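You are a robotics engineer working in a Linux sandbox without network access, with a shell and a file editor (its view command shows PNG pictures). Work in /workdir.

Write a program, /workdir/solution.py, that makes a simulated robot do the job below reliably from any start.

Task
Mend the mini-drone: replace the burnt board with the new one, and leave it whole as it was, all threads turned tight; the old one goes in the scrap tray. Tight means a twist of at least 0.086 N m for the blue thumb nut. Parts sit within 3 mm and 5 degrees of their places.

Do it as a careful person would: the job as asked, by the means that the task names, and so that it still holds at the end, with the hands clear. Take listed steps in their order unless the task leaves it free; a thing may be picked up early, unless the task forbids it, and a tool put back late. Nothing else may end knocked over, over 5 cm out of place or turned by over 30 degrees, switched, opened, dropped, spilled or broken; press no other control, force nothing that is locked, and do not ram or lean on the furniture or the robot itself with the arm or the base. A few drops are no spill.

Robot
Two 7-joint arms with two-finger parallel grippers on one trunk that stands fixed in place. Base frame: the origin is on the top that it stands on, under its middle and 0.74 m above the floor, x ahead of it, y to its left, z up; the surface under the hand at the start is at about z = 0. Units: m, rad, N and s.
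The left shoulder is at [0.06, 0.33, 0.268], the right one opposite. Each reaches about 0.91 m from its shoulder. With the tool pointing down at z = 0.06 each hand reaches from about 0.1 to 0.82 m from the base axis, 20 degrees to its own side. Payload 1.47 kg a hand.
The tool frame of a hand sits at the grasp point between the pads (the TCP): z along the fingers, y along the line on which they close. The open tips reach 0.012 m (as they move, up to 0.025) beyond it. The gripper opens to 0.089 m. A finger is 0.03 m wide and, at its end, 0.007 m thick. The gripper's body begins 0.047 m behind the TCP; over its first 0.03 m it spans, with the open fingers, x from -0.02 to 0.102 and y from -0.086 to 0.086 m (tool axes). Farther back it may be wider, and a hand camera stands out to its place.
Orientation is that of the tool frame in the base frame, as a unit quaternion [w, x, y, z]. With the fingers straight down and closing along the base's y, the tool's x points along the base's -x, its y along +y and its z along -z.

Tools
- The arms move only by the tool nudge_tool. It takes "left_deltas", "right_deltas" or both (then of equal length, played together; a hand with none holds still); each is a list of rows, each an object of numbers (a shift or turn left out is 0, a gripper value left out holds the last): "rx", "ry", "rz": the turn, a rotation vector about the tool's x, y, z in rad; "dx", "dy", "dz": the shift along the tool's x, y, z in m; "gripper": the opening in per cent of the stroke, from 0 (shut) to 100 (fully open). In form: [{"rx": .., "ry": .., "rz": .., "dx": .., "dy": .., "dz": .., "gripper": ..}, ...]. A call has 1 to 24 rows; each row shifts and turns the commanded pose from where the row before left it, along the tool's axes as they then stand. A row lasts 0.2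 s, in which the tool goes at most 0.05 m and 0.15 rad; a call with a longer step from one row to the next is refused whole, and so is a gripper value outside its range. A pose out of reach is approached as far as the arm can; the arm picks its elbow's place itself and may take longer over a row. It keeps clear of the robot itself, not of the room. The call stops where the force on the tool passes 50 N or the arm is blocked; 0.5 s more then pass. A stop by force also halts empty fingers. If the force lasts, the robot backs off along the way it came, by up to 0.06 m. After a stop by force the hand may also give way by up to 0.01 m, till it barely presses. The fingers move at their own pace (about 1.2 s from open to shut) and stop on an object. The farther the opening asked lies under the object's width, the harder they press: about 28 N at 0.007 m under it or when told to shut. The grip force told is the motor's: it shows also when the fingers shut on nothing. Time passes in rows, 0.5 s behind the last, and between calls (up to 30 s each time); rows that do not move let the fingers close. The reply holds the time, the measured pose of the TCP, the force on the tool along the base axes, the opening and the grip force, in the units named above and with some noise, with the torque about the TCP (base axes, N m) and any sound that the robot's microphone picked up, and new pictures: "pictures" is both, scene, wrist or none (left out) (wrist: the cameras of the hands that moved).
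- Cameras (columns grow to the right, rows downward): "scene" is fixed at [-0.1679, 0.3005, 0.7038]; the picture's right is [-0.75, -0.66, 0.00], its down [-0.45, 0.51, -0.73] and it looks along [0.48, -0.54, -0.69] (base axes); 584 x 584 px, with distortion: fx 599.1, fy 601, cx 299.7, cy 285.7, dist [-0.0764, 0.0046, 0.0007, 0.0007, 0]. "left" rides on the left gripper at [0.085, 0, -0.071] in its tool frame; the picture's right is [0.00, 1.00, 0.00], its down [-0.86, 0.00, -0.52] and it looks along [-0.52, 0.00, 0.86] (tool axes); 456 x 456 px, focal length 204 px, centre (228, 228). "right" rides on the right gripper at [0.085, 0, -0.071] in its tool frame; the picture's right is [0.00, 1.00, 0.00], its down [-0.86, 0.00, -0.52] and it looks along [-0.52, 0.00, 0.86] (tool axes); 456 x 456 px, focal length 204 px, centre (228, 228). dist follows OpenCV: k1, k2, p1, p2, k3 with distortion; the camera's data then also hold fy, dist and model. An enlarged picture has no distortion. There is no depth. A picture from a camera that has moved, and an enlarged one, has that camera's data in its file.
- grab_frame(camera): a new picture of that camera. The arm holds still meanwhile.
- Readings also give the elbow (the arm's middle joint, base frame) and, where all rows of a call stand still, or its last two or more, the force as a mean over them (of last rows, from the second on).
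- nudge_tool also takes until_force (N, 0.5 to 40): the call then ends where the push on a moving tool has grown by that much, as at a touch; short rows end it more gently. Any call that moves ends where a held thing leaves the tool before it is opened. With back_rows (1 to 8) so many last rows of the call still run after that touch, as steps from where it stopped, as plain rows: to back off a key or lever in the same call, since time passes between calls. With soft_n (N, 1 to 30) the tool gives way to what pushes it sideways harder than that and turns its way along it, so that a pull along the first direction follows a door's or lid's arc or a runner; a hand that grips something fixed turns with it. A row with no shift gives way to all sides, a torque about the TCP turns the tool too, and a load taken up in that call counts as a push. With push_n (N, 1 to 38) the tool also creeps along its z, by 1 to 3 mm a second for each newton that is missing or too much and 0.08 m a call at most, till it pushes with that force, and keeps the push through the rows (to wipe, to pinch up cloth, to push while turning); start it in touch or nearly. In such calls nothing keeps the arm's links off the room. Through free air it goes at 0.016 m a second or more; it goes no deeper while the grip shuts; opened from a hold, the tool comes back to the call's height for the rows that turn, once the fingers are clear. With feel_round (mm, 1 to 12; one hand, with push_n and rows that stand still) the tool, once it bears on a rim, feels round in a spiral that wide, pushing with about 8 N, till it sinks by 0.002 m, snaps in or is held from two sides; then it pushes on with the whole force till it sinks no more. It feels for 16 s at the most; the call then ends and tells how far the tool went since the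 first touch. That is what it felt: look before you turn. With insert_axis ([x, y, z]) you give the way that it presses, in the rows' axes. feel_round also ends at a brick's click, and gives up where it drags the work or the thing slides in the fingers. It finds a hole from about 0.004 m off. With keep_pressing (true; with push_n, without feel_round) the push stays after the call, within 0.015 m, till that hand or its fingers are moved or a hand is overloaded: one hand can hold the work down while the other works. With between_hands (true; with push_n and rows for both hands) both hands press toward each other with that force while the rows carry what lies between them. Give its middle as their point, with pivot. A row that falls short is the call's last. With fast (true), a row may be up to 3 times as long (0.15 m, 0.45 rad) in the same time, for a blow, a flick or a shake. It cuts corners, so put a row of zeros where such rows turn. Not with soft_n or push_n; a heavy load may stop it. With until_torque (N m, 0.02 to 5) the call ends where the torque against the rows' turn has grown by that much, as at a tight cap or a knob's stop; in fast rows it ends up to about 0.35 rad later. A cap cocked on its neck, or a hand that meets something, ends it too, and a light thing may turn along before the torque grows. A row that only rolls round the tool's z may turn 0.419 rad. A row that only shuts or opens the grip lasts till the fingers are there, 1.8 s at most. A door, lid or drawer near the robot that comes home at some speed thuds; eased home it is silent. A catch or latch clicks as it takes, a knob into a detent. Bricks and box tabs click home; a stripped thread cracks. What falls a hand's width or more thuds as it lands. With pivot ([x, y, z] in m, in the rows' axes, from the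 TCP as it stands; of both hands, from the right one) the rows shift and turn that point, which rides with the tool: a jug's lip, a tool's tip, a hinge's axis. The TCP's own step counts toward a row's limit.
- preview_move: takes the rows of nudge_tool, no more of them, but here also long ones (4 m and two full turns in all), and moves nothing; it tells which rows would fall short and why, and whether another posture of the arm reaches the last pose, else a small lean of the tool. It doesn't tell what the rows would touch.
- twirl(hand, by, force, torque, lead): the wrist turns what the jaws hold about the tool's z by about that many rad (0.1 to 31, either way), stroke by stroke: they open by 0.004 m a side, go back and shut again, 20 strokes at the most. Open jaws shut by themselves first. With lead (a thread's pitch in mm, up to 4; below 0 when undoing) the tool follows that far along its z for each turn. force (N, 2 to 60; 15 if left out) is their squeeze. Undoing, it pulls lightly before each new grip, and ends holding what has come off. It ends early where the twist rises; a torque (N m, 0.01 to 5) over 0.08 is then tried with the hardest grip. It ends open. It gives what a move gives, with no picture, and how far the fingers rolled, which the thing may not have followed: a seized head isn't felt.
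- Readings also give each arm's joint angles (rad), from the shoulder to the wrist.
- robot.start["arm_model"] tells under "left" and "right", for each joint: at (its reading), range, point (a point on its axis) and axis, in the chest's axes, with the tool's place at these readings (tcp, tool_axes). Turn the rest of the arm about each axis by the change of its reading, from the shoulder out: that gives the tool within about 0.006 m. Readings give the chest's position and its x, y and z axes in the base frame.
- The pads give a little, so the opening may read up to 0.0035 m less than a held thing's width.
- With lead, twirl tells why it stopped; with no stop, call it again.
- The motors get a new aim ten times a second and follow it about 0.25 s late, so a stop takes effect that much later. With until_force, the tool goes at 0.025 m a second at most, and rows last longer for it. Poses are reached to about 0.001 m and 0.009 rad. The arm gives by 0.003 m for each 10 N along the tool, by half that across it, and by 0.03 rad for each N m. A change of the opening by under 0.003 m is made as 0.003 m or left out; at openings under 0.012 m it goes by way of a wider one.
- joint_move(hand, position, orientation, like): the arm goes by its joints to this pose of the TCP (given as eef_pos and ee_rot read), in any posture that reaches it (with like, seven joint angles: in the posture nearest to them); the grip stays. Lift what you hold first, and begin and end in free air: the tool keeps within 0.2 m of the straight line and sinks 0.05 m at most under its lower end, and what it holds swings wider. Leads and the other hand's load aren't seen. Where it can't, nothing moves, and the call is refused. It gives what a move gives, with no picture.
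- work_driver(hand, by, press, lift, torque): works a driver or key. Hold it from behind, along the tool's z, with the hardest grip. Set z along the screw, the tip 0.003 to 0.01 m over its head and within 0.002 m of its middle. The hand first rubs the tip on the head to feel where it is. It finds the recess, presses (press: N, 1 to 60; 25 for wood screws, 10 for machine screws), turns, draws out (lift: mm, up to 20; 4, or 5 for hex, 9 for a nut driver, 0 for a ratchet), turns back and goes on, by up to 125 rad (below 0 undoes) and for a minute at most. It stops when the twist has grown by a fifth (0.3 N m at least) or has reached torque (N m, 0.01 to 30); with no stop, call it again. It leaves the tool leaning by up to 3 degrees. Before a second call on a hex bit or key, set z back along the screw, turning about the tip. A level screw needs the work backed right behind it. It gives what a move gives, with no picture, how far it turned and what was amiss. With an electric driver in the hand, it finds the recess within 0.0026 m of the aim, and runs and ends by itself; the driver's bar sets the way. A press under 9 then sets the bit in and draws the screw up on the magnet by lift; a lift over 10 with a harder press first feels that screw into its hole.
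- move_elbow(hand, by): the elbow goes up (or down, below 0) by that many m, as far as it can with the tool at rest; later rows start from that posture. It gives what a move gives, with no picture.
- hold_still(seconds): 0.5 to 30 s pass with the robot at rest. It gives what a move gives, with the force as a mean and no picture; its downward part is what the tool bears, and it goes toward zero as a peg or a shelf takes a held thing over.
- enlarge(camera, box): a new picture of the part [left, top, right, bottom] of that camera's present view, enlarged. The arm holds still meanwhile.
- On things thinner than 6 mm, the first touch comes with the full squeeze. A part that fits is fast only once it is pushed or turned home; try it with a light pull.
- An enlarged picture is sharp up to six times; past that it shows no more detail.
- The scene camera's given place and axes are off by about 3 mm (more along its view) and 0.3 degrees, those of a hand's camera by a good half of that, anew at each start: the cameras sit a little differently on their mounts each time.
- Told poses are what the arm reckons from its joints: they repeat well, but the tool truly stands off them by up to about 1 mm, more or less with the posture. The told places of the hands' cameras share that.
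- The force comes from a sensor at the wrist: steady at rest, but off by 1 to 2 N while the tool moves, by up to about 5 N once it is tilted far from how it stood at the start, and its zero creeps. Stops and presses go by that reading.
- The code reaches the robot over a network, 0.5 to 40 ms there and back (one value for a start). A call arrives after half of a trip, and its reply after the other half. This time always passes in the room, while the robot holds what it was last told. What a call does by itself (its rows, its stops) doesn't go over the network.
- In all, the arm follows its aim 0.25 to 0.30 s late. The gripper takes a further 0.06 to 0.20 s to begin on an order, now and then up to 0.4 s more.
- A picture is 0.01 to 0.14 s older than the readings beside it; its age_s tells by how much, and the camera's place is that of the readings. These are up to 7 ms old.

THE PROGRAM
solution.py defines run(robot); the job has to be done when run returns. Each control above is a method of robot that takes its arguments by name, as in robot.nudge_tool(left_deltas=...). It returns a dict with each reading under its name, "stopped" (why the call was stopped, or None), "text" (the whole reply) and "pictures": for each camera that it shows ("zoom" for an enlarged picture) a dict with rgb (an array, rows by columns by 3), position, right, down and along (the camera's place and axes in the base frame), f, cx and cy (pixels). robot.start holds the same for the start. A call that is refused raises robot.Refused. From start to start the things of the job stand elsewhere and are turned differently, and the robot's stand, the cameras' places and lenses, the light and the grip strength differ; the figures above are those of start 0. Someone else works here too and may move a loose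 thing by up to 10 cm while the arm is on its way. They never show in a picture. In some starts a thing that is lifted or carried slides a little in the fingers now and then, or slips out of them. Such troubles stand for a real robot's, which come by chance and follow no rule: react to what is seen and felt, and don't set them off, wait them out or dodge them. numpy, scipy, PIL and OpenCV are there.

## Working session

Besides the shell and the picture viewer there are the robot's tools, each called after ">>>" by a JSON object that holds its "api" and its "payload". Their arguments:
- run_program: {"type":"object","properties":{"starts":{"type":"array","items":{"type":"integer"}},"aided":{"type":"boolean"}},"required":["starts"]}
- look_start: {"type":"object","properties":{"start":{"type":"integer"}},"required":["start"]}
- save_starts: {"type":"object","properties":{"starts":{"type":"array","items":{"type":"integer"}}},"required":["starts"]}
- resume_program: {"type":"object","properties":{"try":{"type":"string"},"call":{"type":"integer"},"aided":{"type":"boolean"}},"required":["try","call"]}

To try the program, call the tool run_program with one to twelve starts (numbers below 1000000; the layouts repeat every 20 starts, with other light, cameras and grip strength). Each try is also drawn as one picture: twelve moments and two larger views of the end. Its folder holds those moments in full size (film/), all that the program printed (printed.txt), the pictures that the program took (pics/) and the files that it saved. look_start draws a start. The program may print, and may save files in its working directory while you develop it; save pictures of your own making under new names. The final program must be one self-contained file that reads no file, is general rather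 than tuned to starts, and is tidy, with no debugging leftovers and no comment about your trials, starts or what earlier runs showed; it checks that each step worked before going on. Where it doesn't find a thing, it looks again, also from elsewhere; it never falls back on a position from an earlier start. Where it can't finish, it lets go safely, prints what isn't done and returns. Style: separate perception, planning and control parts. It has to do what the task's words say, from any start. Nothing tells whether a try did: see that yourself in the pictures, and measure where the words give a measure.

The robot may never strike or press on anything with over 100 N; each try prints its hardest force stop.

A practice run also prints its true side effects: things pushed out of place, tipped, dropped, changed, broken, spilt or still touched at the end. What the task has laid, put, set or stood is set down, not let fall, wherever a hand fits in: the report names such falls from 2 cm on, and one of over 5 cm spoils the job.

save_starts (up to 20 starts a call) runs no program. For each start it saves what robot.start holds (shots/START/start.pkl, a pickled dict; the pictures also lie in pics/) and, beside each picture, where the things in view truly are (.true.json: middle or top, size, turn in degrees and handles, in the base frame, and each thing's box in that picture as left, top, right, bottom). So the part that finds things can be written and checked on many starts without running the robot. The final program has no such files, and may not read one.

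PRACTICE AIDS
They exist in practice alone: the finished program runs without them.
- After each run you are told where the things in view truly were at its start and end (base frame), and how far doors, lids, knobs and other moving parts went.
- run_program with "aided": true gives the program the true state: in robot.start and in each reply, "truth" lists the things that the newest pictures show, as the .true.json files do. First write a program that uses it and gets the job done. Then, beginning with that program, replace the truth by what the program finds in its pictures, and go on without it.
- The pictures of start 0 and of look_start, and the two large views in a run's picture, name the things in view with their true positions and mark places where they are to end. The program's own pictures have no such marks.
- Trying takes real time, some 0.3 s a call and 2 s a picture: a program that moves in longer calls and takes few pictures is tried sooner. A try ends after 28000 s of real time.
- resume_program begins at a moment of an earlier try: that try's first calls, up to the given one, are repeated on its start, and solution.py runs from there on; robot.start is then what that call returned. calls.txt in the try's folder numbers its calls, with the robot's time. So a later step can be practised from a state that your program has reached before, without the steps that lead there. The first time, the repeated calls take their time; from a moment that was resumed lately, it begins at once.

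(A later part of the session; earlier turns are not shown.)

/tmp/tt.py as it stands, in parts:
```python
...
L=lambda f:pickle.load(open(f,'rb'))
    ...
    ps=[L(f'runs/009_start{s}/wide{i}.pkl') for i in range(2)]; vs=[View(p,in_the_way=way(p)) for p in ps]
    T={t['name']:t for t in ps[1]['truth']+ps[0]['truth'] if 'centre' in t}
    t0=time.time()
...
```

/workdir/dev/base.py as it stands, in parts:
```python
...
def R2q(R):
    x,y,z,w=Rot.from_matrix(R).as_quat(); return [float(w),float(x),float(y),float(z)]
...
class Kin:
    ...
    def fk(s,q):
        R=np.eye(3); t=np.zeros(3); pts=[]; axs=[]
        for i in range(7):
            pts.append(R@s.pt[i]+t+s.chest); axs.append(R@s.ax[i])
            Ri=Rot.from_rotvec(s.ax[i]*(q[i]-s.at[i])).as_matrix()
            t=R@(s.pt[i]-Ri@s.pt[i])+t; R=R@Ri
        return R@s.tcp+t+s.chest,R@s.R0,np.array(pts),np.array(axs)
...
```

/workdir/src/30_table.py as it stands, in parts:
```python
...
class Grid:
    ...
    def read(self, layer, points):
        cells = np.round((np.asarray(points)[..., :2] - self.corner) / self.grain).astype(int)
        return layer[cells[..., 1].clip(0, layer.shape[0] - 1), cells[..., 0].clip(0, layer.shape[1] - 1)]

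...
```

```bash
cd /workdir; python - <<'E'
import pickle
p=pickle.load(open('runs/009_start1/scene.pkl','rb'))
print(p.keys())
for t in p['truth']: print(t)
p=pickle.load(open('runs/009_start1/wide0.pkl','rb'))
print([t['name'] for t in p['truth']])
E
cat layouts.txt | head -40; cat dev/e7.py
```

```text
dict_keys(['position', 'right', 'down', 'along', 'f', 'cx', 'cy', 'fy', 'dist', 'model', 'age_s', 'rgb', 'truth'])
{'name': 'ducted frame', 'centre': [0.184, -0.179, 0.03], 'size': [0.19, 0.19, 0.06], 'yaw': -92.0, 'tilt': 0, 'foot_top_z': [0.0, 0.061]}
{'name': 'new board', 'centre': [0.264, 0.024, 0.01], 'size': [0.034, 0.034, 0.009], 'yaw': 142.0, 'tilt': 14, 'foot_top_z': [0.0, 0.019]}
{'name': 'drone canopy', 'centre': [0.185, -0.179, 0.043], 'size': [0.045, 0.084, 0.02], 'yaw': -92.0, 'tilt': 0, 'foot_top_z': [0.033, 0.053]}
{'name': 'blue thumb nut', 'centre': [0.154, -0.177, 0.059], 'size': [0.016, 0.016, 0.012], 'yaw': -92.0, 'tilt': 0, 'foot_top_z': [0.053, 0.065]}
{'name': 'blue thumb nut', 'centre': [0.216, -0.18, 0.059], 'size': [0.016, 0.016, 0.012], 'yaw': -92.0, 'tilt': 0, 'foot_top_z': [0.053, 0.065]}
{'name': 'burnt board', 'centre': [0.185, -0.179, 0.038], 'size': [0.034, 0.034, 0.009], 'yaw': -92.0, 'tilt': 0, 'foot_top_z': [0.033, 0.042]}
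{'name': 'scrap tray', 'top': [0.23, -0.35, 0.004], 'size': [0.094, 0.094], 'yaw': -93.0}
{'name': 'mini-drone leaflet', 'centre': [0.543, -0.163, 0.133], 'size': [0.42, 0.193, 0.265], 'yaw': -89.0, 'tilt': 0, 'foot_top_z': [0.0, 0.265]}
{'name': 'spares pad', 'centre': [0.312, -0.004, 0.004], 'size': [0.085, 0.085, 0.008], 'yaw': -108.0, 'tilt': 0, 'foot_top_z': [0.0, 0.008]}
{'name': 'lithium cell', 'centre': [0.329, 0.143, 0.041], 'size': [0.021, 0.021, 0.07], 'yaw': -90.0, 'tilt': 180, 'foot_top_z': [0.006, 0.077]}
{'name': 'lithium cell', 'centre': [0.381, 0.143, 0.041], 'size': [0.021, 0.021, 0.07], 'yaw': -90.0, 'tilt': 0, 'foot_top_z': [0.006, 0.077]}
{'name': 'lithium cell', 'centre': [0.329, 0.195, 0.041], 'size': [0.021, 0.021, 0.07], 'yaw': -90.0, 'tilt': 180, 'foot_top_z': [0.006, 0.077]}
{'name': 'lithium cell', 'centre': [0.381, 0.195, 0.041], 'size': [0.021, 0.021, 0.07], 'yaw': -90.0, 'tilt': 0, 'foot_top_z': [0.006, 0.077]}
{'name': 'red socket cap', 'centre': [0.243, 0.16, 0.014], 'size': [0.022, 0.014, 0.016], 'yaw': -90.0, 'tilt': 0, 'foot_top_z': [0.006, 0.022]}
{'name': 'brass thumb nut', 'centre': [0.187, 0.16, 0.012], 'size': [0.02, 0.02, 0.012], 'yaw': 90.0, 'tilt': 0, 'foot_top_z': [0.006, 0.018]}
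{'name': 'cell stand', 'centre': [0.355, 0.195, 0.009], 'size': [0.15, 0.1, 0.018], 'yaw': -90.0, 'tilt': 0, 'foot_top_z': [0.0, 0.018]}
['ducted frame', 'new board', 'drone canopy', 'blue thumb nut', 'blue thumb nut', 'burnt board', 'scrap tray', 'spares pad', 'lithium cell', 'lithium cell', 'mini-drone leaflet', 'lithium cell', 'red socket cap', 'lithium cell', 'brass thumb nut', 'cell stand']
==  0 [0.4627, -0.0097, 0.3131] [0.3123, -0.341, 0.2608] [0.0, 0.0, 1.0, 0.0] [0.0, 0.0, 1.0, 0.0] [-0.0, 0.0, 0.2679] [-0.1679  0.3005  0.7038] [ 0.4817 -0.5445 -0.6866] 599.1
    blue thumb nut [0.174, -0.119, 0.059] [0.016, 0.016, 0.012] -78.0 0
    blue thumb nut [0.235, -0.106, 0.059] [0.016, 0.016, 0.012] -78.0 0
    burnt board [0.205, -0.113, 0.038] [0.034, 0.034, 0.009] -78.0 0
    cell stand [0.355, 0.245, 0.009] [0.15, 0.1, 0.018] -90.0 0
    drone canopy [0.205, -0.113, 0.043] [0.045, 0.084, 0.02] -78.0 0
    ducted frame [0.204, -0.113, 0.03] [0.19, 0.19, 0.06] -78.0 0
    lithium cell [0.329, 0.193, 0.041] [0.021, 0.021, 0.07] -90.0 180
    lithium cell [0.329, 0.245, 0.041] [0.021, 0.021, 0.07] -90.0 180
    lithium cell [0.381, 0.193, 0.041] [0.021, 0.021, 0.07] -90.0 0
    lithium cell [0.381, 0.245, 0.041] [0.021, 0.021, 0.07] -90.0 0
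    lithium cell [0.381, 0.297, 0.041] [0.021, 0.021, 0.07] -90.0 180
    mini-drone leaflet [0.525, -0.149, 0.133] [0.42, 0.193, 0.265] -94.0 0
    new board [0.353, -0.087, 0.005] [0.034, 0.034, 0.009] 112.0 0
    scrap tray [0.23, -0.3, 0.011] [0.1, 0.1, 0.022] -93.0 0
    spares pad [0.23, 0.06, 0.004] [0.085, 0.085, 0.008] -86.0 0
==  1 [0.3845, -0.0744, 0.3534] [0.325, -0.3943, 0.358] [0.0, -0.001, 1.0, 0.0] [0.0, -0.001, 1.0, 0.0] [0.0, -0.0001, 0.2679] [ 0.0159 -0.0737  0.9555] [ 0.2662 -0.0365 -0.9632] 714.3
    blue thumb nut [0.154, -0.177, 0.059] [0.016, 0.016, 0.012] -92.0 0
    blue thumb nut [0.216, -0.18, 0.059] [0.016, 0.016, 0.012] -92.0 0
    burnt board [0.185, -0.179, 0.038] [0.034, 0.034, 0.009] -92.0 0
    cell stand [0.355, 0.195, 0.009] [0.15, 0.1, 0.018] -90.0 0
    drone canopy [0.185, -0.179, 0.043] [0.045, 0.084, 0.02] -92.0 0
    ducted frame [0.184, -0.179, 0.03] [0.19, 0.19, 0.06] -92.0 0
    lithium cell [0.329, 0.143, 0.041] [0.021, 0.021, 0.07] -90.0 180
    lithium cell [0.329, 0.195, 0.041] [0.021, 0.021, 0.07] -90.0 180
    lithium cell [0.381, 0.143, 0.041] [0.021, 0.021, 0.07] -90.0 0
    lithium cell [0.381, 0.195, 0.041] [0.021, 0.021, 0.07] -90.0 0
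    mini-drone leaflet [0.543, -0.163, 0.133] [0.42, 0.193, 0.265] -89.0 0
    new board [0.264, 0.024, 0.01] [0.034, 0.034, 0.009] 142.0 14
    red socket cap [0.243, 0.16, 0.014] [0.022, 0.014, 0.016] -90.0 0
    scrap tray [0.23, -0.35, 0.011] [0.1, 0.1, 0.022] -93.0 0
    spares pad [0.312, -0.004, 0.004] [0.085, 0.085, 0.008] -108.0 0
==  2 [0.4613, 0.0385, 0.2527] [0.3381, -0.3862, 0.3581] [0.0, -0.001, 1.0, 0.0] [0.0, -0.001, 1.0, 0.001] [0.0, 0.0, 0.2681] [-0.1214  0.2603  0.8054] [ 0.5422 -0.4572 -0.705 ] 735.2
    blue thumb nut [0.322, -0.109, 0.059] [0.016, 0.016, 0.012] -82.0 0
    blue thumb nut [0.384, -0.1, 0.059] [0.016, 0.016, 0.012] -82.0 0
    burnt board [0.353, -0.105, 0.038] [0.034, 0.034, 0.009] -82.0 0
    cell stand [0.355, 0.245, 0.009] [0.15, 0.1, 0.018] -90.0 0
    drone canopy [0.353, -0.105, 0.043] [0.045, 0.084, 0.02] -82.0 0
    ducted frame [0.352, -0.105, 0.03] [0.19, 0.19, 0.06] -82.0 0
    lithium cell [0.329, 0.193, 0.041] [0.021, 0.021, 0.07] -90.0 180
def goy(A,p,yaw):
    y0=np.arctan2(-A.R[0,1],A.R[1,1]); y0=(y0+1.1)%(2*np.pi)-1.1
    n=int(abs(yaw-y0)/1.5)+1; rows=[]; p0,R0=A.p,A.R; P=A.p
    for i in range(1,n+1):
        p1=P+(np.array(p)-P)*i/n; R1=down(y0+(yaw-y0)*i/n)
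        rows+=A.rows(p1,R1,step=0.04,turn=0.149 if np.linalg.norm(np.array(p)-P)>0 else 0.149,p0=p0,R0=R0); p0,R0=p1,R1
    r=A.play(rows+[{}])
    if np.linalg.norm(A.p-p)>0.003: print('short',p,A.p,extra(r))
def run(robot):
    np.set_printoptions(precision=4,suppress=True,linewidth=150)
    A=Arm(robot,'left'); K=Kin(robot.start,'left'); B=Arm(robot,'right'); KB=Kin(robot.start,'right'); t0=time.time()
    print('wall',t0%10000)
    p=np.array([0.36,-0.36,0.58]); R=down(-0.5)
    r=B.jm(p,R,like=list(KB.ik(p,R)[0])); print(brief(r,'right'))
    A.go([A.p[0],A.p[1],0.33],A.R)
    T={}
    for i,(p,y) in enumerate((([0.30,-0.05,0.33],np.pi/2),([0.33,-0.08,0.33],np.pi))):
        goy(A,p,y)
        r=robot.grab_frame(camera='left'); z=r['pictures']['left']; z['tool']=(A.p,A.R); z['truth']=r['truth']; keep(z,f'wide{i}')
        for t in r['truth']: 
            if 'centre' in t: T[t['name']]=t
        if i==1:
            for j,box in enumerate(([0,40,256,296],[200,40,456,296])):
                z=robot.enlarge(camera='left',box=box)['pictures']['zoom']; z['tool']=(A.p,A.R); keep(z,f'tile{j}')
    r=robot.grab_frame(camera='scene'); z=r['pictures']['scene']; z['truth']=r['truth']; keep(z,'scene')
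    d=np.array(T['drone canopy']['centre']); d[2]=0.055; ya=np.radians(T['drone canopy']['yaw']+90)
    goy(A,d+[0,0,0.15],ya+np.pi); goy(A,d+[0,0,0.07],ya+np.pi)
    for i in range(3):
        if i: A.play([{'rz':0.3927}]*4+[{}]*2)
        shot(A,d,0.11,f'cal{i}')
    n=d-0.031*np.array([np.cos(ya),np.sin(ya),0]); goy(A,n+[0,0,0.05],2.0)
    for s in (1,-1):
        r=robot.preview_move(left_deltas=[{'rz':s*0.2}]*15); print(s,{k:v for k,v in r.items() if k!='text'},r['text'][-500:])
    b=np.array(T['new board']['centre']); 
    goy(A,A.p+[0,0,0.06],2.0)
    yb=np.arctan2(b[1],b[0])+np.pi if np.hypot(*b[:2])<0.2 else (0.3 if b[0]>0.3 else np.pi/2)
    P=b+[0,0,0.11]
    if np.hypot(*b[:2])<0.13: P[:2]=b[:2]/np.hypot(*b[:2])*0.13
    goy(A,[P[0],P[1],0.16],yb); goy(A,P,yb); shot(A,b,0.07,'new0'); 
    A.play([{'rz':0.3}]*2+[{}]*2); shot(A,b,0.07,'new1')
    if np.hypot(*b[:2])<0.15:
        A.grip(0.046)
        for tilt in (0,0.3,0.6):
            R=Rz(np.radians(T['new board']['yaw']+90)%np.pi+np.pi/2)@Ry(-tilt)@DOWN
            rows=A.rows(b+[0,0,0.005]-R[:,2]*0.08,R,step=0.2,turn=0.5)+[{'dz':0.015}]*4
            r=robot.preview_move(left_deltas=rows); print(tilt,R[:,2],len(rows),r['text'][-400:])
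    print('wall',time.time()%10000)
```

```bash
cd /workdir; python - <<'E'
s=open('/tmp/tt.py').read()
s=s.replace("T={t['name']:t for t in ps[1]['truth']+ps[0]['truth'] if 'centre' in t}","T={t['name']:dict(t,centre=t.get('centre',t.get('top'))) for t in L(f'runs/009_start{s}/scene.pkl')['truth']+ps[1]['truth']+ps[0]['truth']}")
open('/tmp/tt.py','w').write(s)
E
cp /tmp/tt.py dev/tt.py; python dev/tt.py
```

```text
1 drone [(1.06, [1.0, 3.0], -178), (0.9, [-185.0, 168.0], -42)]
1 canopy [(1.78, [2.0, -2.0], 0)]
1 board [(1.4, [2.0, -1.0], 7), (0.5, [273.0, -167.0], -127), (0.5, [242.0, -62.0], -157)]
1 thumb nut [(1.92, [-30.0, -1.0], 1), (1.92, [32.0, 1.0], 1), (0.66, [368.0, 106.0], -114)]
1 scrap tray [(0.97, [1.0, 1.0], 89)] 7.9
1 spares pad [(1.78, [2.0, -2.0], 0)] 8.0
   close [(0.78, [2.0, -0.0], 7), (0.32, [27.0, -15.0], 7)] 0.0
3 drone [(1.21, [-4.0, 3.0], -178), (0.86, [-238.0, 110.0], -44)]
3 canopy [(1.88, [1.0, 3.0], 1)]
3 board [(1.48, [1.0, 6.0], 6), (0.51, [370.0, -186.0], -38), (0.49, [312.0, -180.0], -38)]
3 thumb nut [(1.96, [-34.0, 3.0], -148), (1.93, [31.0, 1.0], -134), (0.88, [225.0, -42.0], -70)]
3 scrap tray [(0.99, [-5.0, 1.0], 89)] 7.8
3 spares pad [(1.88, [2.0, 0.0], 89)] 7.9
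   close [(0.88, [0.0, 5.0], 2), (0.32, [-25.0, -12.0], -7)] 0.0
4 drone [(1.19, [-2.0, 2.0], -180), (0.86, [-171.0, 139.0], -22)]
4 canopy [(1.89, [1.0, -1.0], -180)]
4 board [(0.52, [432.0, -72.0], 16), (0.49, [429.0, -346.0], -117), (0.48, [159.0, -195.0], -72)]
4 thumb nut [(1.95, [-32.0, 2.0], 0), (1.87, [30.0, 1.0], 0), (0.92, [268.0, 24.0], -90)]
4 scrap tray [(0.96, [-3.0, 1.0], 89)] 7.4
4 spares pad [(1.83, [3.0, 0.0], 89)] 7.4
   close [(0.54, [-4.0, 0.0], -3), (0.35, [21.0, -9.0], 6)] 0.0
5 drone [(1.3, [-2.0, 1.0], 0), (0.86, [-208.0, 154.0], -29)]
5 canopy [(1.75, [-1.0, 3.0], 0)]
5 board [(1.68, [-2.0, 1.0], 0), (0.51, [103.0, 154.0], 45), (0.46, [107.0, 13.0], 30)]
5 thumb nut [(1.82, [-33.0, 8.0], 8), (1.67, [30.0, -0.0], 8)]
5 scrap tray [(0.96, [-3.0, 1.0], 0)] 7.2
5 spares pad [(1.88, [-0.0, -0.0], 89)] 7.2
   close [(0.83, [-0.0, 2.0], -4)] 0.0
9 drone [(1.12, [-4.0, 1.0], 177), (0.83, [-197.0, 156.0], -39)]
9 canopy [(1.82, [1.0, 2.0], 179)]
9 board [(1.31, [0.0, 2.0], 4), (0.49, [252.0, -192.0], 125), (0.49, [265.0, -34.0], 140)]
9 thumb nut [(1.9, [-36.0, -4.0], -9), (1.76, [28.0, 6.0], -145), (0.87, [347.0, 86.0], -145)]
9 scrap tray [(0.98, [-4.0, -1.0], 89)] 7.5
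9 spares pad [(1.89, [-1.0, -0.0], 89)] 7.5
   close [(0.74, [-0.0, 2.0], 4), (0.41, [26.0, 19.0], 4)] 0.0
13 drone [(1.07, [1.0, 0.0], -176), (0.84, [-190.0, 108.0], -57)]
13 canopy [(1.83, [0.0, -1.0], -179)]
13 board [(1.61, [-1.0, 6.0], -4), (0.52, [215.0, -382.0], 24), (0.49, [294.0, -133.0], 54)]
13 thumb nut [(1.92, [29.0, 7.0], -147), (1.9, [-31.0, -8.0], -11), (0.85, [259.0, 54.0], -102)]
13 scrap tray [(0.98, [-2.0, -1.0], 89)] 7.0
13 spares pad [(1.88, [2.0, -2.0], 89)] 7.0
   close [(0.81, [2.0, 2.0], -4), (0.36, [-4.0, 22.0], 25)] 0.0
0.7610876560211182 -150.00000000000003 73.70999999999998
0.9565819501876831 [ 204.  -107.8   33. ] -154.3869195589936 0.7614678899082569 [ 204.  -107.7   33. ] -154.186881910648 0.6730769230769231
0.9180589914321899 [ 204.2 -107.4   33. ] -154.11766621957833 0.9375 [ 204.3 -107.3   33. ] -154.11705026959072 0.8923076923076924
0.9492515921592712 [ 204.  -107.4   33. ] -153.8000000294371 0.75 [ 203.9 -107.4   33. ] -153.58302323331358 0.6392405063291139
0.9540254473686218 [ 204.2 -107.7   33. ] -154.15147137510075 0.9714285714285714 [ 204.2 -107.7   33. ] -154.1266101751275 0.9230769230769231
```

View /workdir/view/a.png

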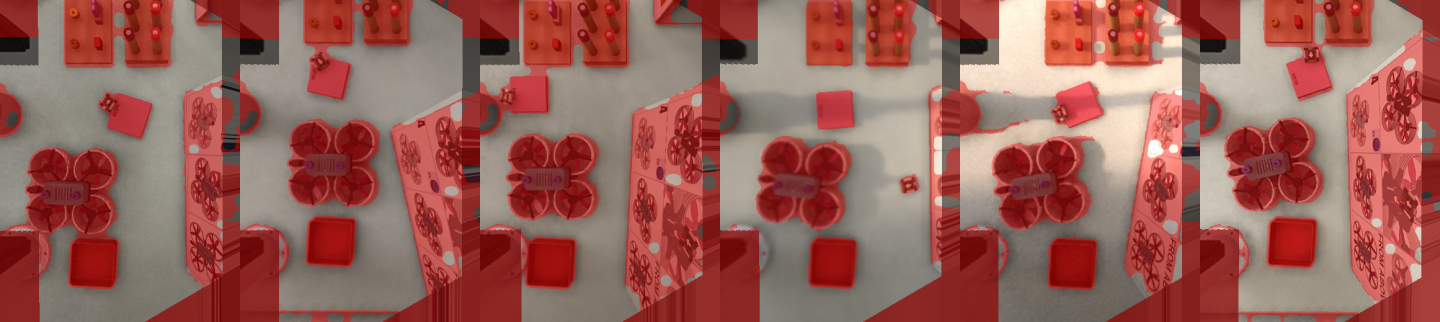

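```bash
cd /workdir
python - <<'E'
import json,glob,numpy as np,pickle,cv2
for s in range(20):
    T={}
    for f in glob.glob(f'shots/{s}/pics/*.true.json'):
        j=json.load(open(f)); 
        for t in (j if isinstance(j,list) else j.get('things',[])):
            if 'centre' in t: T[t['name']]=t
    L=T.get('mini-drone leaflet')
    if not L: print(s,'none'); continue
    a=np.radians(L['yaw']+90); n=np.array([np.cos(a),np.sin(a)])
    g=lambda k: round(float((np.array(L['centre'][:2])-T[k]['centre'][:2])@n-0.0965),3) if k in T else None
    print(s,L['centre'][:2],L['yaw'],'drone',T['ducted frame']['centre'][:2],T['ducted frame']['yaw'],g('ducted frame'),'board',T.get('new board',{}).get('centre'),T.get('new board',{}).get('yaw'),T.get('new board',{}).get('tilt'),g('new board'),'tray',T.get('scrap tray',{}).get('centre'),g('scrap tray'))
L=lambda f:pickle.load(open(f,'rb'))['rgb']
ims=[L('runs/007_start0/canheld.pkl'),L('runs/007_start0/burntheld.pkl'),cv2.resize(L('runs/009_start5/scene.pkl'),(456,456),interpolation=cv2.INTER_AREA)]
cv2.imwrite('view/a.png',np.hstack(ims)[:,:,::-1])
E
```

```text
0 [0.525, -0.149] -94.0 drone [0.204, -0.113] -78.0 0.226 board [0.353, -0.087, 0.005] 112.0 0 0.079 tray [0.23, -0.3, 0.011] 0.187
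1 [0.543, -0.163] -89.0 drone [0.184, -0.179] -92.0 0.263 board [0.264, 0.024, 0.01] 142.0 14 0.179 tray [0.23, -0.35, 0.011] 0.22
2 [0.569, -0.115] -90.0 drone [0.352, -0.105] -82.0 0.12 board [0.176, -0.166, 0.005] 26.0 0 0.296 tray None None
3 [0.509, -0.219] -77.0 drone [0.237, -0.117] -91.0 0.146 board None None None None tray [0.23, -0.3, 0.011] 0.194
4 [0.461, -0.208] -93.0 drone [0.188, -0.147] -90.0 0.179 board [0.074, 0.039, 0.011] -17.0 19 0.303 tray [0.18, -0.35, 0.011] 0.177
5 [0.61, -0.151] -89.0 drone [0.211, -0.162] -98.0 0.303 board [0.458, -0.169, 0.005] -76.0 0 0.056 tray [0.28, -0.35, 0.011] 0.237
6 [0.548, -0.091] -86.0 drone [0.236, -0.102] -89.0 0.216 board [0.374, -0.105, 0.005] 124.0 0 0.078 tray [0.23, -0.3, 0.011] 0.235
7 [0.568, -0.152] -82.0 drone [0.267, -0.113] -101.0 0.196 board [0.399, 0.062, 0.005] 116.0 0 0.041 tray [0.28, -0.3, 0.011] 0.209
8 [0.564, -0.056] -91.0 drone [0.288, -0.127] -93.0 0.178 board [0.148, 0.02, 0.013] -42.0 0 0.321 tray [0.23, -0.3, 0.011] 0.233
9 [0.531, -0.173] -99.0 drone [0.207, -0.162] -80.0 0.225 board [0.249, -0.001, 0.011] -155.0 22 0.209 tray [0.28, -0.35, 0.011] 0.124
10 [0.541, -0.186] -87.0 drone [0.244, -0.125] -84.0 0.197 board [0.104, 0.06, 0.005] 97.0 0 0.327 tray [0.23, -0.3, 0.011] 0.22
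11 [0.55, -0.087] -93.0 drone [0.267, -0.115] -98.0 0.185 board [0.139, 0.111, 0.011] 121.0 19 0.324 tray [0.23, -0.3, 0.011] 0.212
12 [0.501, -0.173] -104.0 drone [0.229, -0.12] -98.0 0.18 board [0.223, 0.056, 0.013] -39.0 0 0.229 tray [0.23, -0.3, 0.011] 0.136
13 [0.459, -0.155] -88.0 drone [0.19, -0.119] -78.0 0.171 board [0.272, 0.136, 0.013] 5.0 0 0.08 tray [0.23, -0.3, 0.011] 0.137
14 [0.538, -0.121] -82.0 drone [0.29, -0.127] -90.0 0.15 board [0.352, 0.073, 0.005] -121.0 0 0.061 tray [0.23, -0.3, 0.011] 0.233
15 [0.611, -0.158] -90.0 drone [0.211, -0.156] -88.0 0.303 board [0.398, -0.119, 0.005] 22.0 0 0.116 tray [0.28, -0.35, 0.011] 0.234
16 [0.527, -0.13] -89.0 drone [0.241, -0.118] -86.0 0.189 board [0.378, -0.039, 0.005] -99.0 0 0.051 tray [0.23, -0.3, 0.011] 0.203
17 [0.582, -0.128] -93.0 drone [0.189, -0.127] -86.0 0.296 board [0.161, 0.077, 0.005] -124.0 0 0.335 tray [0.28, -0.3, 0.011] 0.196
18 [0.525, -0.055] -90.0 drone [0.281, -0.118] -97.0 0.147 board [0.133, -0.002, 0.005] -102.0 0 0.295 tray [0.23, -0.3, 0.011] 0.199
19 [0.569, -0.115] -90.0 drone [0.326, -0.125] -92.0 0.146 board [0.315, 0.03, 0.005] -29.0 0 0.157 tray [0.23, -0.3, 0.011] 0.242
```

View /workdir/view/a.png

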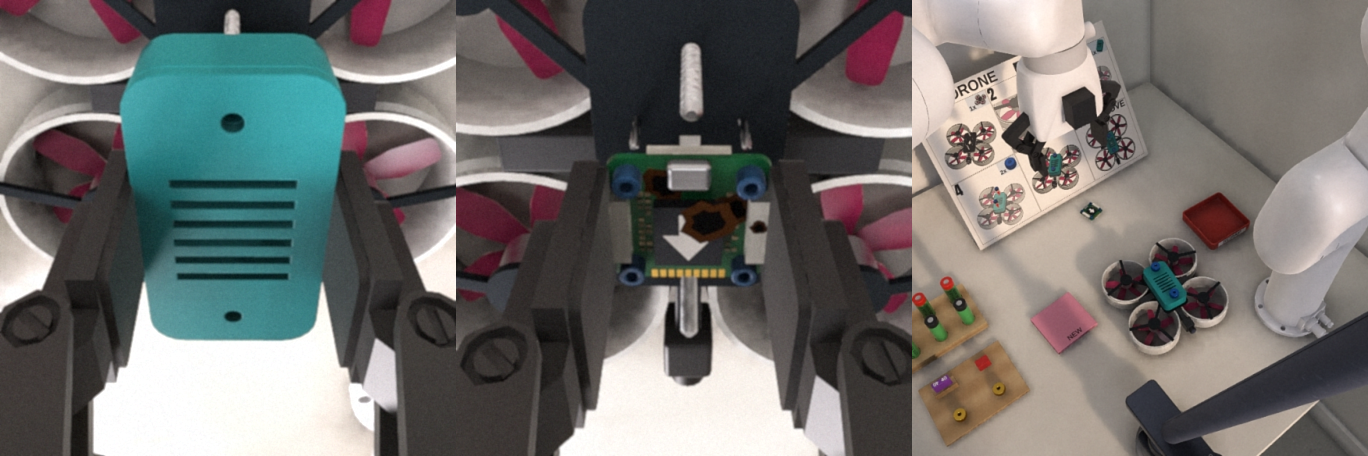

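```bash
cd /workdir; python - <<'E'
import pickle,numpy as np
for s in range(20):
    st=pickle.load(open(f'shots/{s}/start.pkl','rb'))
    print(s,st['left_joint angles'],st['left_eef_pos'],st['right_joint angles'])
print(st['arm_model']['left']['range'])
exec(open('dev/base.py').read())
K=Kin(st,'right')
np.set_printoptions(precision=3,suppress=True)
for q in ([0,-0.21,-0.07,1.17,0,2.19,-2.72],[0,-0.7,0,1.3,0,1.2,0],[0,-0.8,0,1.0,0,1.0,0],[-0.2,-0.8,0,1.3,0,0.9,0],[0.2,-0.8,0,1.3,0,0.9,0]):
    p,R,pts,ax=K.fk(np.array(q)); print(q,p,R[:,2],R2q(R),'elbow',pts[3],'wrist',pts[5])
E
cat runs/009_start1/printed.txt | cut -c1-600
```

```text
0 [0.534, 0.168, 0.185, 1.595, -0.031, 1.381, -2.419] [0.4627, -0.0097, 0.3131] [-1.07, -1.119, 0.667, 2.553, 0.59, 1.6, 2.421]
1 [0.843, 0.148, 0.058, 1.503, -0.009, 1.492, -2.239] [0.3845, -0.0744, 0.3534] [-0.946, -0.796, 0.428, 2.246, 0.3, 1.641, 2.525]
2 [0.398, 0.075, 0.239, 1.883, -0.019, 1.185, -2.498] [0.4613, 0.0385, 0.2527] [-0.923, -0.761, 0.449, 2.224, 0.305, 1.625, 2.569]
3 [0.52, 0.208, 0.223, 1.709, -0.047, 1.232, -2.386] [0.4616, -0.023, 0.2563] [-0.986, -1.119, 0.522, 2.628, 0.464, 1.573, 2.402]
4 [0.803, 0.14, 0.103, 1.632, -0.014, 1.37, -2.234] [0.3842, -0.0762, 0.3114] [-1.007, -0.595, 0.524, 2.196, 0.286, 1.48, 2.553]
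5 [0.618, 0.215, 0.133, 1.532, -0.03, 1.396, -2.391] [0.462, -0.0305, 0.3127] [-1.004, -0.801, 0.621, 2.464, 0.438, 1.395, 2.517]
6 [0.634, 0.267, 0.136, 1.705, -0.038, 1.171, -2.361] [0.4604, -0.0455, 0.2277] [-1.162, -1.133, 0.559, 2.449, 0.508, 1.735, 2.33]
7 [0.426, 0.134, 0.272, 1.641, -0.037, 1.374, -2.436] [0.4631, 0.0066, 0.313] [-0.803, -0.822, 0.583, 2.283, 0.414, 1.59, 2.768]
8 [0.572, 0.248, 0.187, 1.733, -0.049, 1.164, -2.368] [0.4618, -0.0356, 0.2288] [-0.922, -0.703, 0.504, 2.313, 0.318, 1.475, 2.587]
9 [0.731, 0.309, 0.061, 1.646, -0.019, 1.187, -2.346] [0.4579, -0.0662, 0.2281] [-1.072, -0.548, 0.559, 2.082, 0.279, 1.539, 2.55]
10 [0.773, 0.086, 0.096, 1.74, -0.009, 1.314, -2.272] [0.3877, -0.0537, 0.2976] [-1.025, -1.011, 0.433, 2.325, 0.372, 1.768, 2.431]
11 [0.192, 0.302, 0.475, 1.571, -0.141, 1.302, -2.456] [0.5217, 0.0198, 0.27] [-0.862, -0.654, 0.501, 2.272, 0.3, 1.466, 2.66]
12 [0.567, 0.295, 0.232, 1.674, -0.072, 1.182, -2.323] [0.4596, -0.0561, 0.2281] [-1.21, -0.993, 0.709, 2.438, 0.578, 1.566, 2.367]
13 [0.546, 0.192, 0.188, 1.496, -0.035, 1.459, -2.405] [0.4628, -0.0164, 0.3377] [-0.941, -1.052, 0.511, 2.539, 0.438, 1.592, 2.482]
14 [0.454, 0.197, 0.297, 1.475, -0.058, 1.48, -2.393] [0.4626, -0.0162, 0.3444] [-0.983, -0.66, 0.684, 2.375, 0.412, 1.33, 2.628]
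15 [0.791, 0.094, 0.082, 1.639, -0.007, 1.407, -2.271] [0.3872, -0.0563, 0.3289] [-0.956, -1.089, 0.497, 2.594, 0.435, 1.583, 2.435]
16 [0.433, 0.145, 0.274, 1.581, -0.04, 1.421, -2.429] [0.4627, 0.0025, 0.3293] [-0.949, -0.709, 0.492, 2.257, 0.312, 1.532, 2.567]
17 [0.806, 0.119, 0.08, 1.587, -0.007, 1.435, -2.25] [0.386, -0.066, 0.3363] [-1.011, -1.145, 0.422, 2.611, 0.382, 1.637, 2.337]
18 [0.45, 0.192, 0.295, 1.494, -0.056, 1.466, -2.393] [0.4626, -0.0142, 0.3397] [-1.037, -1.124, 0.635, 2.611, 0.564, 1.566, 2.41]
19 [0.246, 0.258, 0.417, 1.457, -0.105, 1.449, -2.478] [0.5122, 0.0242, 0.3269] [-1.04, -0.834, 0.543, 2.409, 0.394, 1.497, 2.456]
[[-3.05433, 3.05433], [-2.02458, 2.05949], [-3.05433, 3.05433], [-0.05236, 3.15905], [-3.05433, 3.05433], [-1.65806, 3.10669], [-3.05433, 3.05433]]
[0, -0.21, -0.07, 1.17, 0, 2.19, -2.72] [ 0.359 -0.355  0.578] [-0.008  0.015 -1.   ] [-0.005689267822042061, 0.2425485292310867, 0.9701018049931949, 0.0063506809423027255] elbow [ 0.05  -0.334  0.566] wrist [ 0.286 -0.354  0.825]
[0, -0.7, 0, 1.3, 0, 1.2, 0] [ 0.298 -0.33   0.87 ] [ 0.974 -0.    -0.227] [8.275835133295369e-05, 0.7833469882930112, 1.5361090126494135e-05, 0.6215846594369597] elbow [-0.089 -0.33   0.526] wrist [ 0.041 -0.33   0.853]
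[0, -0.8, 0, 1.0, 0, 1.0, 0] [ 0.081 -0.33   1.021] [ 0.932 -0.     0.362] [9.882999405833314e-05, 0.5646691337385071, 4.725928851730671e-06, 0.8253173690243663] elbow [-0.114 -0.33   0.51 ] wrist [-0.122 -0.33   0.861]
[-0.2, -0.8, 0, 1.3, 0, 0.9, 0] [ 0.21  -0.36   0.965] [ 0.966 -0.196  0.17 ] [0.07644988286178264, 0.6410256304149036, -0.06429931914207147, 0.7609909027836411] elbow [-0.11  -0.296  0.51 ] wrist [-0.016 -0.315  0.848]
[0.2, -0.8, 0, 1.3, 0, 0.9, 0] [ 0.21  -0.3    0.965] [0.966 0.196 0.17 ] [-0.07625957832444441, 0.6410220986137924, 0.06433451934791942, 0.7610099969269912] elbow [-0.11  -0.365  0.51 ] wrist [-0.016 -0.345  0.848]
wall 5117.348886013031
eef_pos=[0.3598, -0.3598, 0.58] ee_rot=[0.001, 0.248, 0.969, 0.001] ft_force=[0.1, 0.3, 0.1] ft_torque=[-0.06, 0.03, -0.01] grip_width=0.0888 grasp_force=0.1 joint angles=[-0.01, -0.211, -0.066, 1.166, -0.012, 2.185, -2.723] t=6.7 stop=None
1 {'stopped': None, 'every row is in reach': '', 'truth': [{'name': 'ducted frame', 'centre': [0.184, -0.179, 0.03], 'size': [0.19, 0.19, 0.06], 'yaw': -92.0, 'tilt': 0, 'foot_top_z': [0.0, 0.061]}, {'name': 'new board', 'centre': [0.264, 0.024, 0.01], 'size': [0.034, 0.034, 0.009], 'yaw': 142.0, 'tilt': 14, 'foot_top_z': [0.0, 0.019]}, {'name': 'drone canopy', 'centre': [0.185, -0.179, 0.043], 'size': [0.045, 0.084, 0.02], 'yaw': -92.0, 'tilt': 0, 'foot_top_z': [0.033, 0.053]}, {'name': 'blue thumb nut', 'centre': [0.154, -0.177, 0.059], 'size': [0.016, 0.016, 0.012], 'yaw': -92.0, 'tilt': 0,
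-1 {'stopped': None, 'every row is in reach': '', 'truth': [{'name': 'ducted frame', 'centre': [0.184, -0.179, 0.03], 'size': [0.19, 0.19, 0.06], 'yaw': -92.0, 'tilt': 0, 'foot_top_z': [0.0, 0.061]}, {'name': 'new board', 'centre': [0.264, 0.024, 0.01], 'size': [0.034, 0.034, 0.009], 'yaw': 142.0, 'tilt': 14, 'foot_top_z': [0.0, 0.019]}, {'name': 'drone canopy', 'centre': [0.185, -0.179, 0.043], 'size': [0.045, 0.084, 0.02], 'yaw': -92.0, 'tilt': 0, 'foot_top_z': [0.033, 0.053]}, {'name': 'blue thumb nut', 'centre': [0.154, -0.177, 0.059], 'size': [0.016, 0.016, 0.012], 'yaw': -92.0, 'tilt': 0
short [ 0.1538 -0.1778  0.1643] [ 0.1536 -0.1776  0.1476] left hand out of reach, approached as far as the arm can: row 2 (row 2: the arm would meet the other arm; short by 0.017 m and 0.0 rad) | left joints allow a turn about the tool's z of: [0.524, 0.0]
wall 5159.241775512695
```

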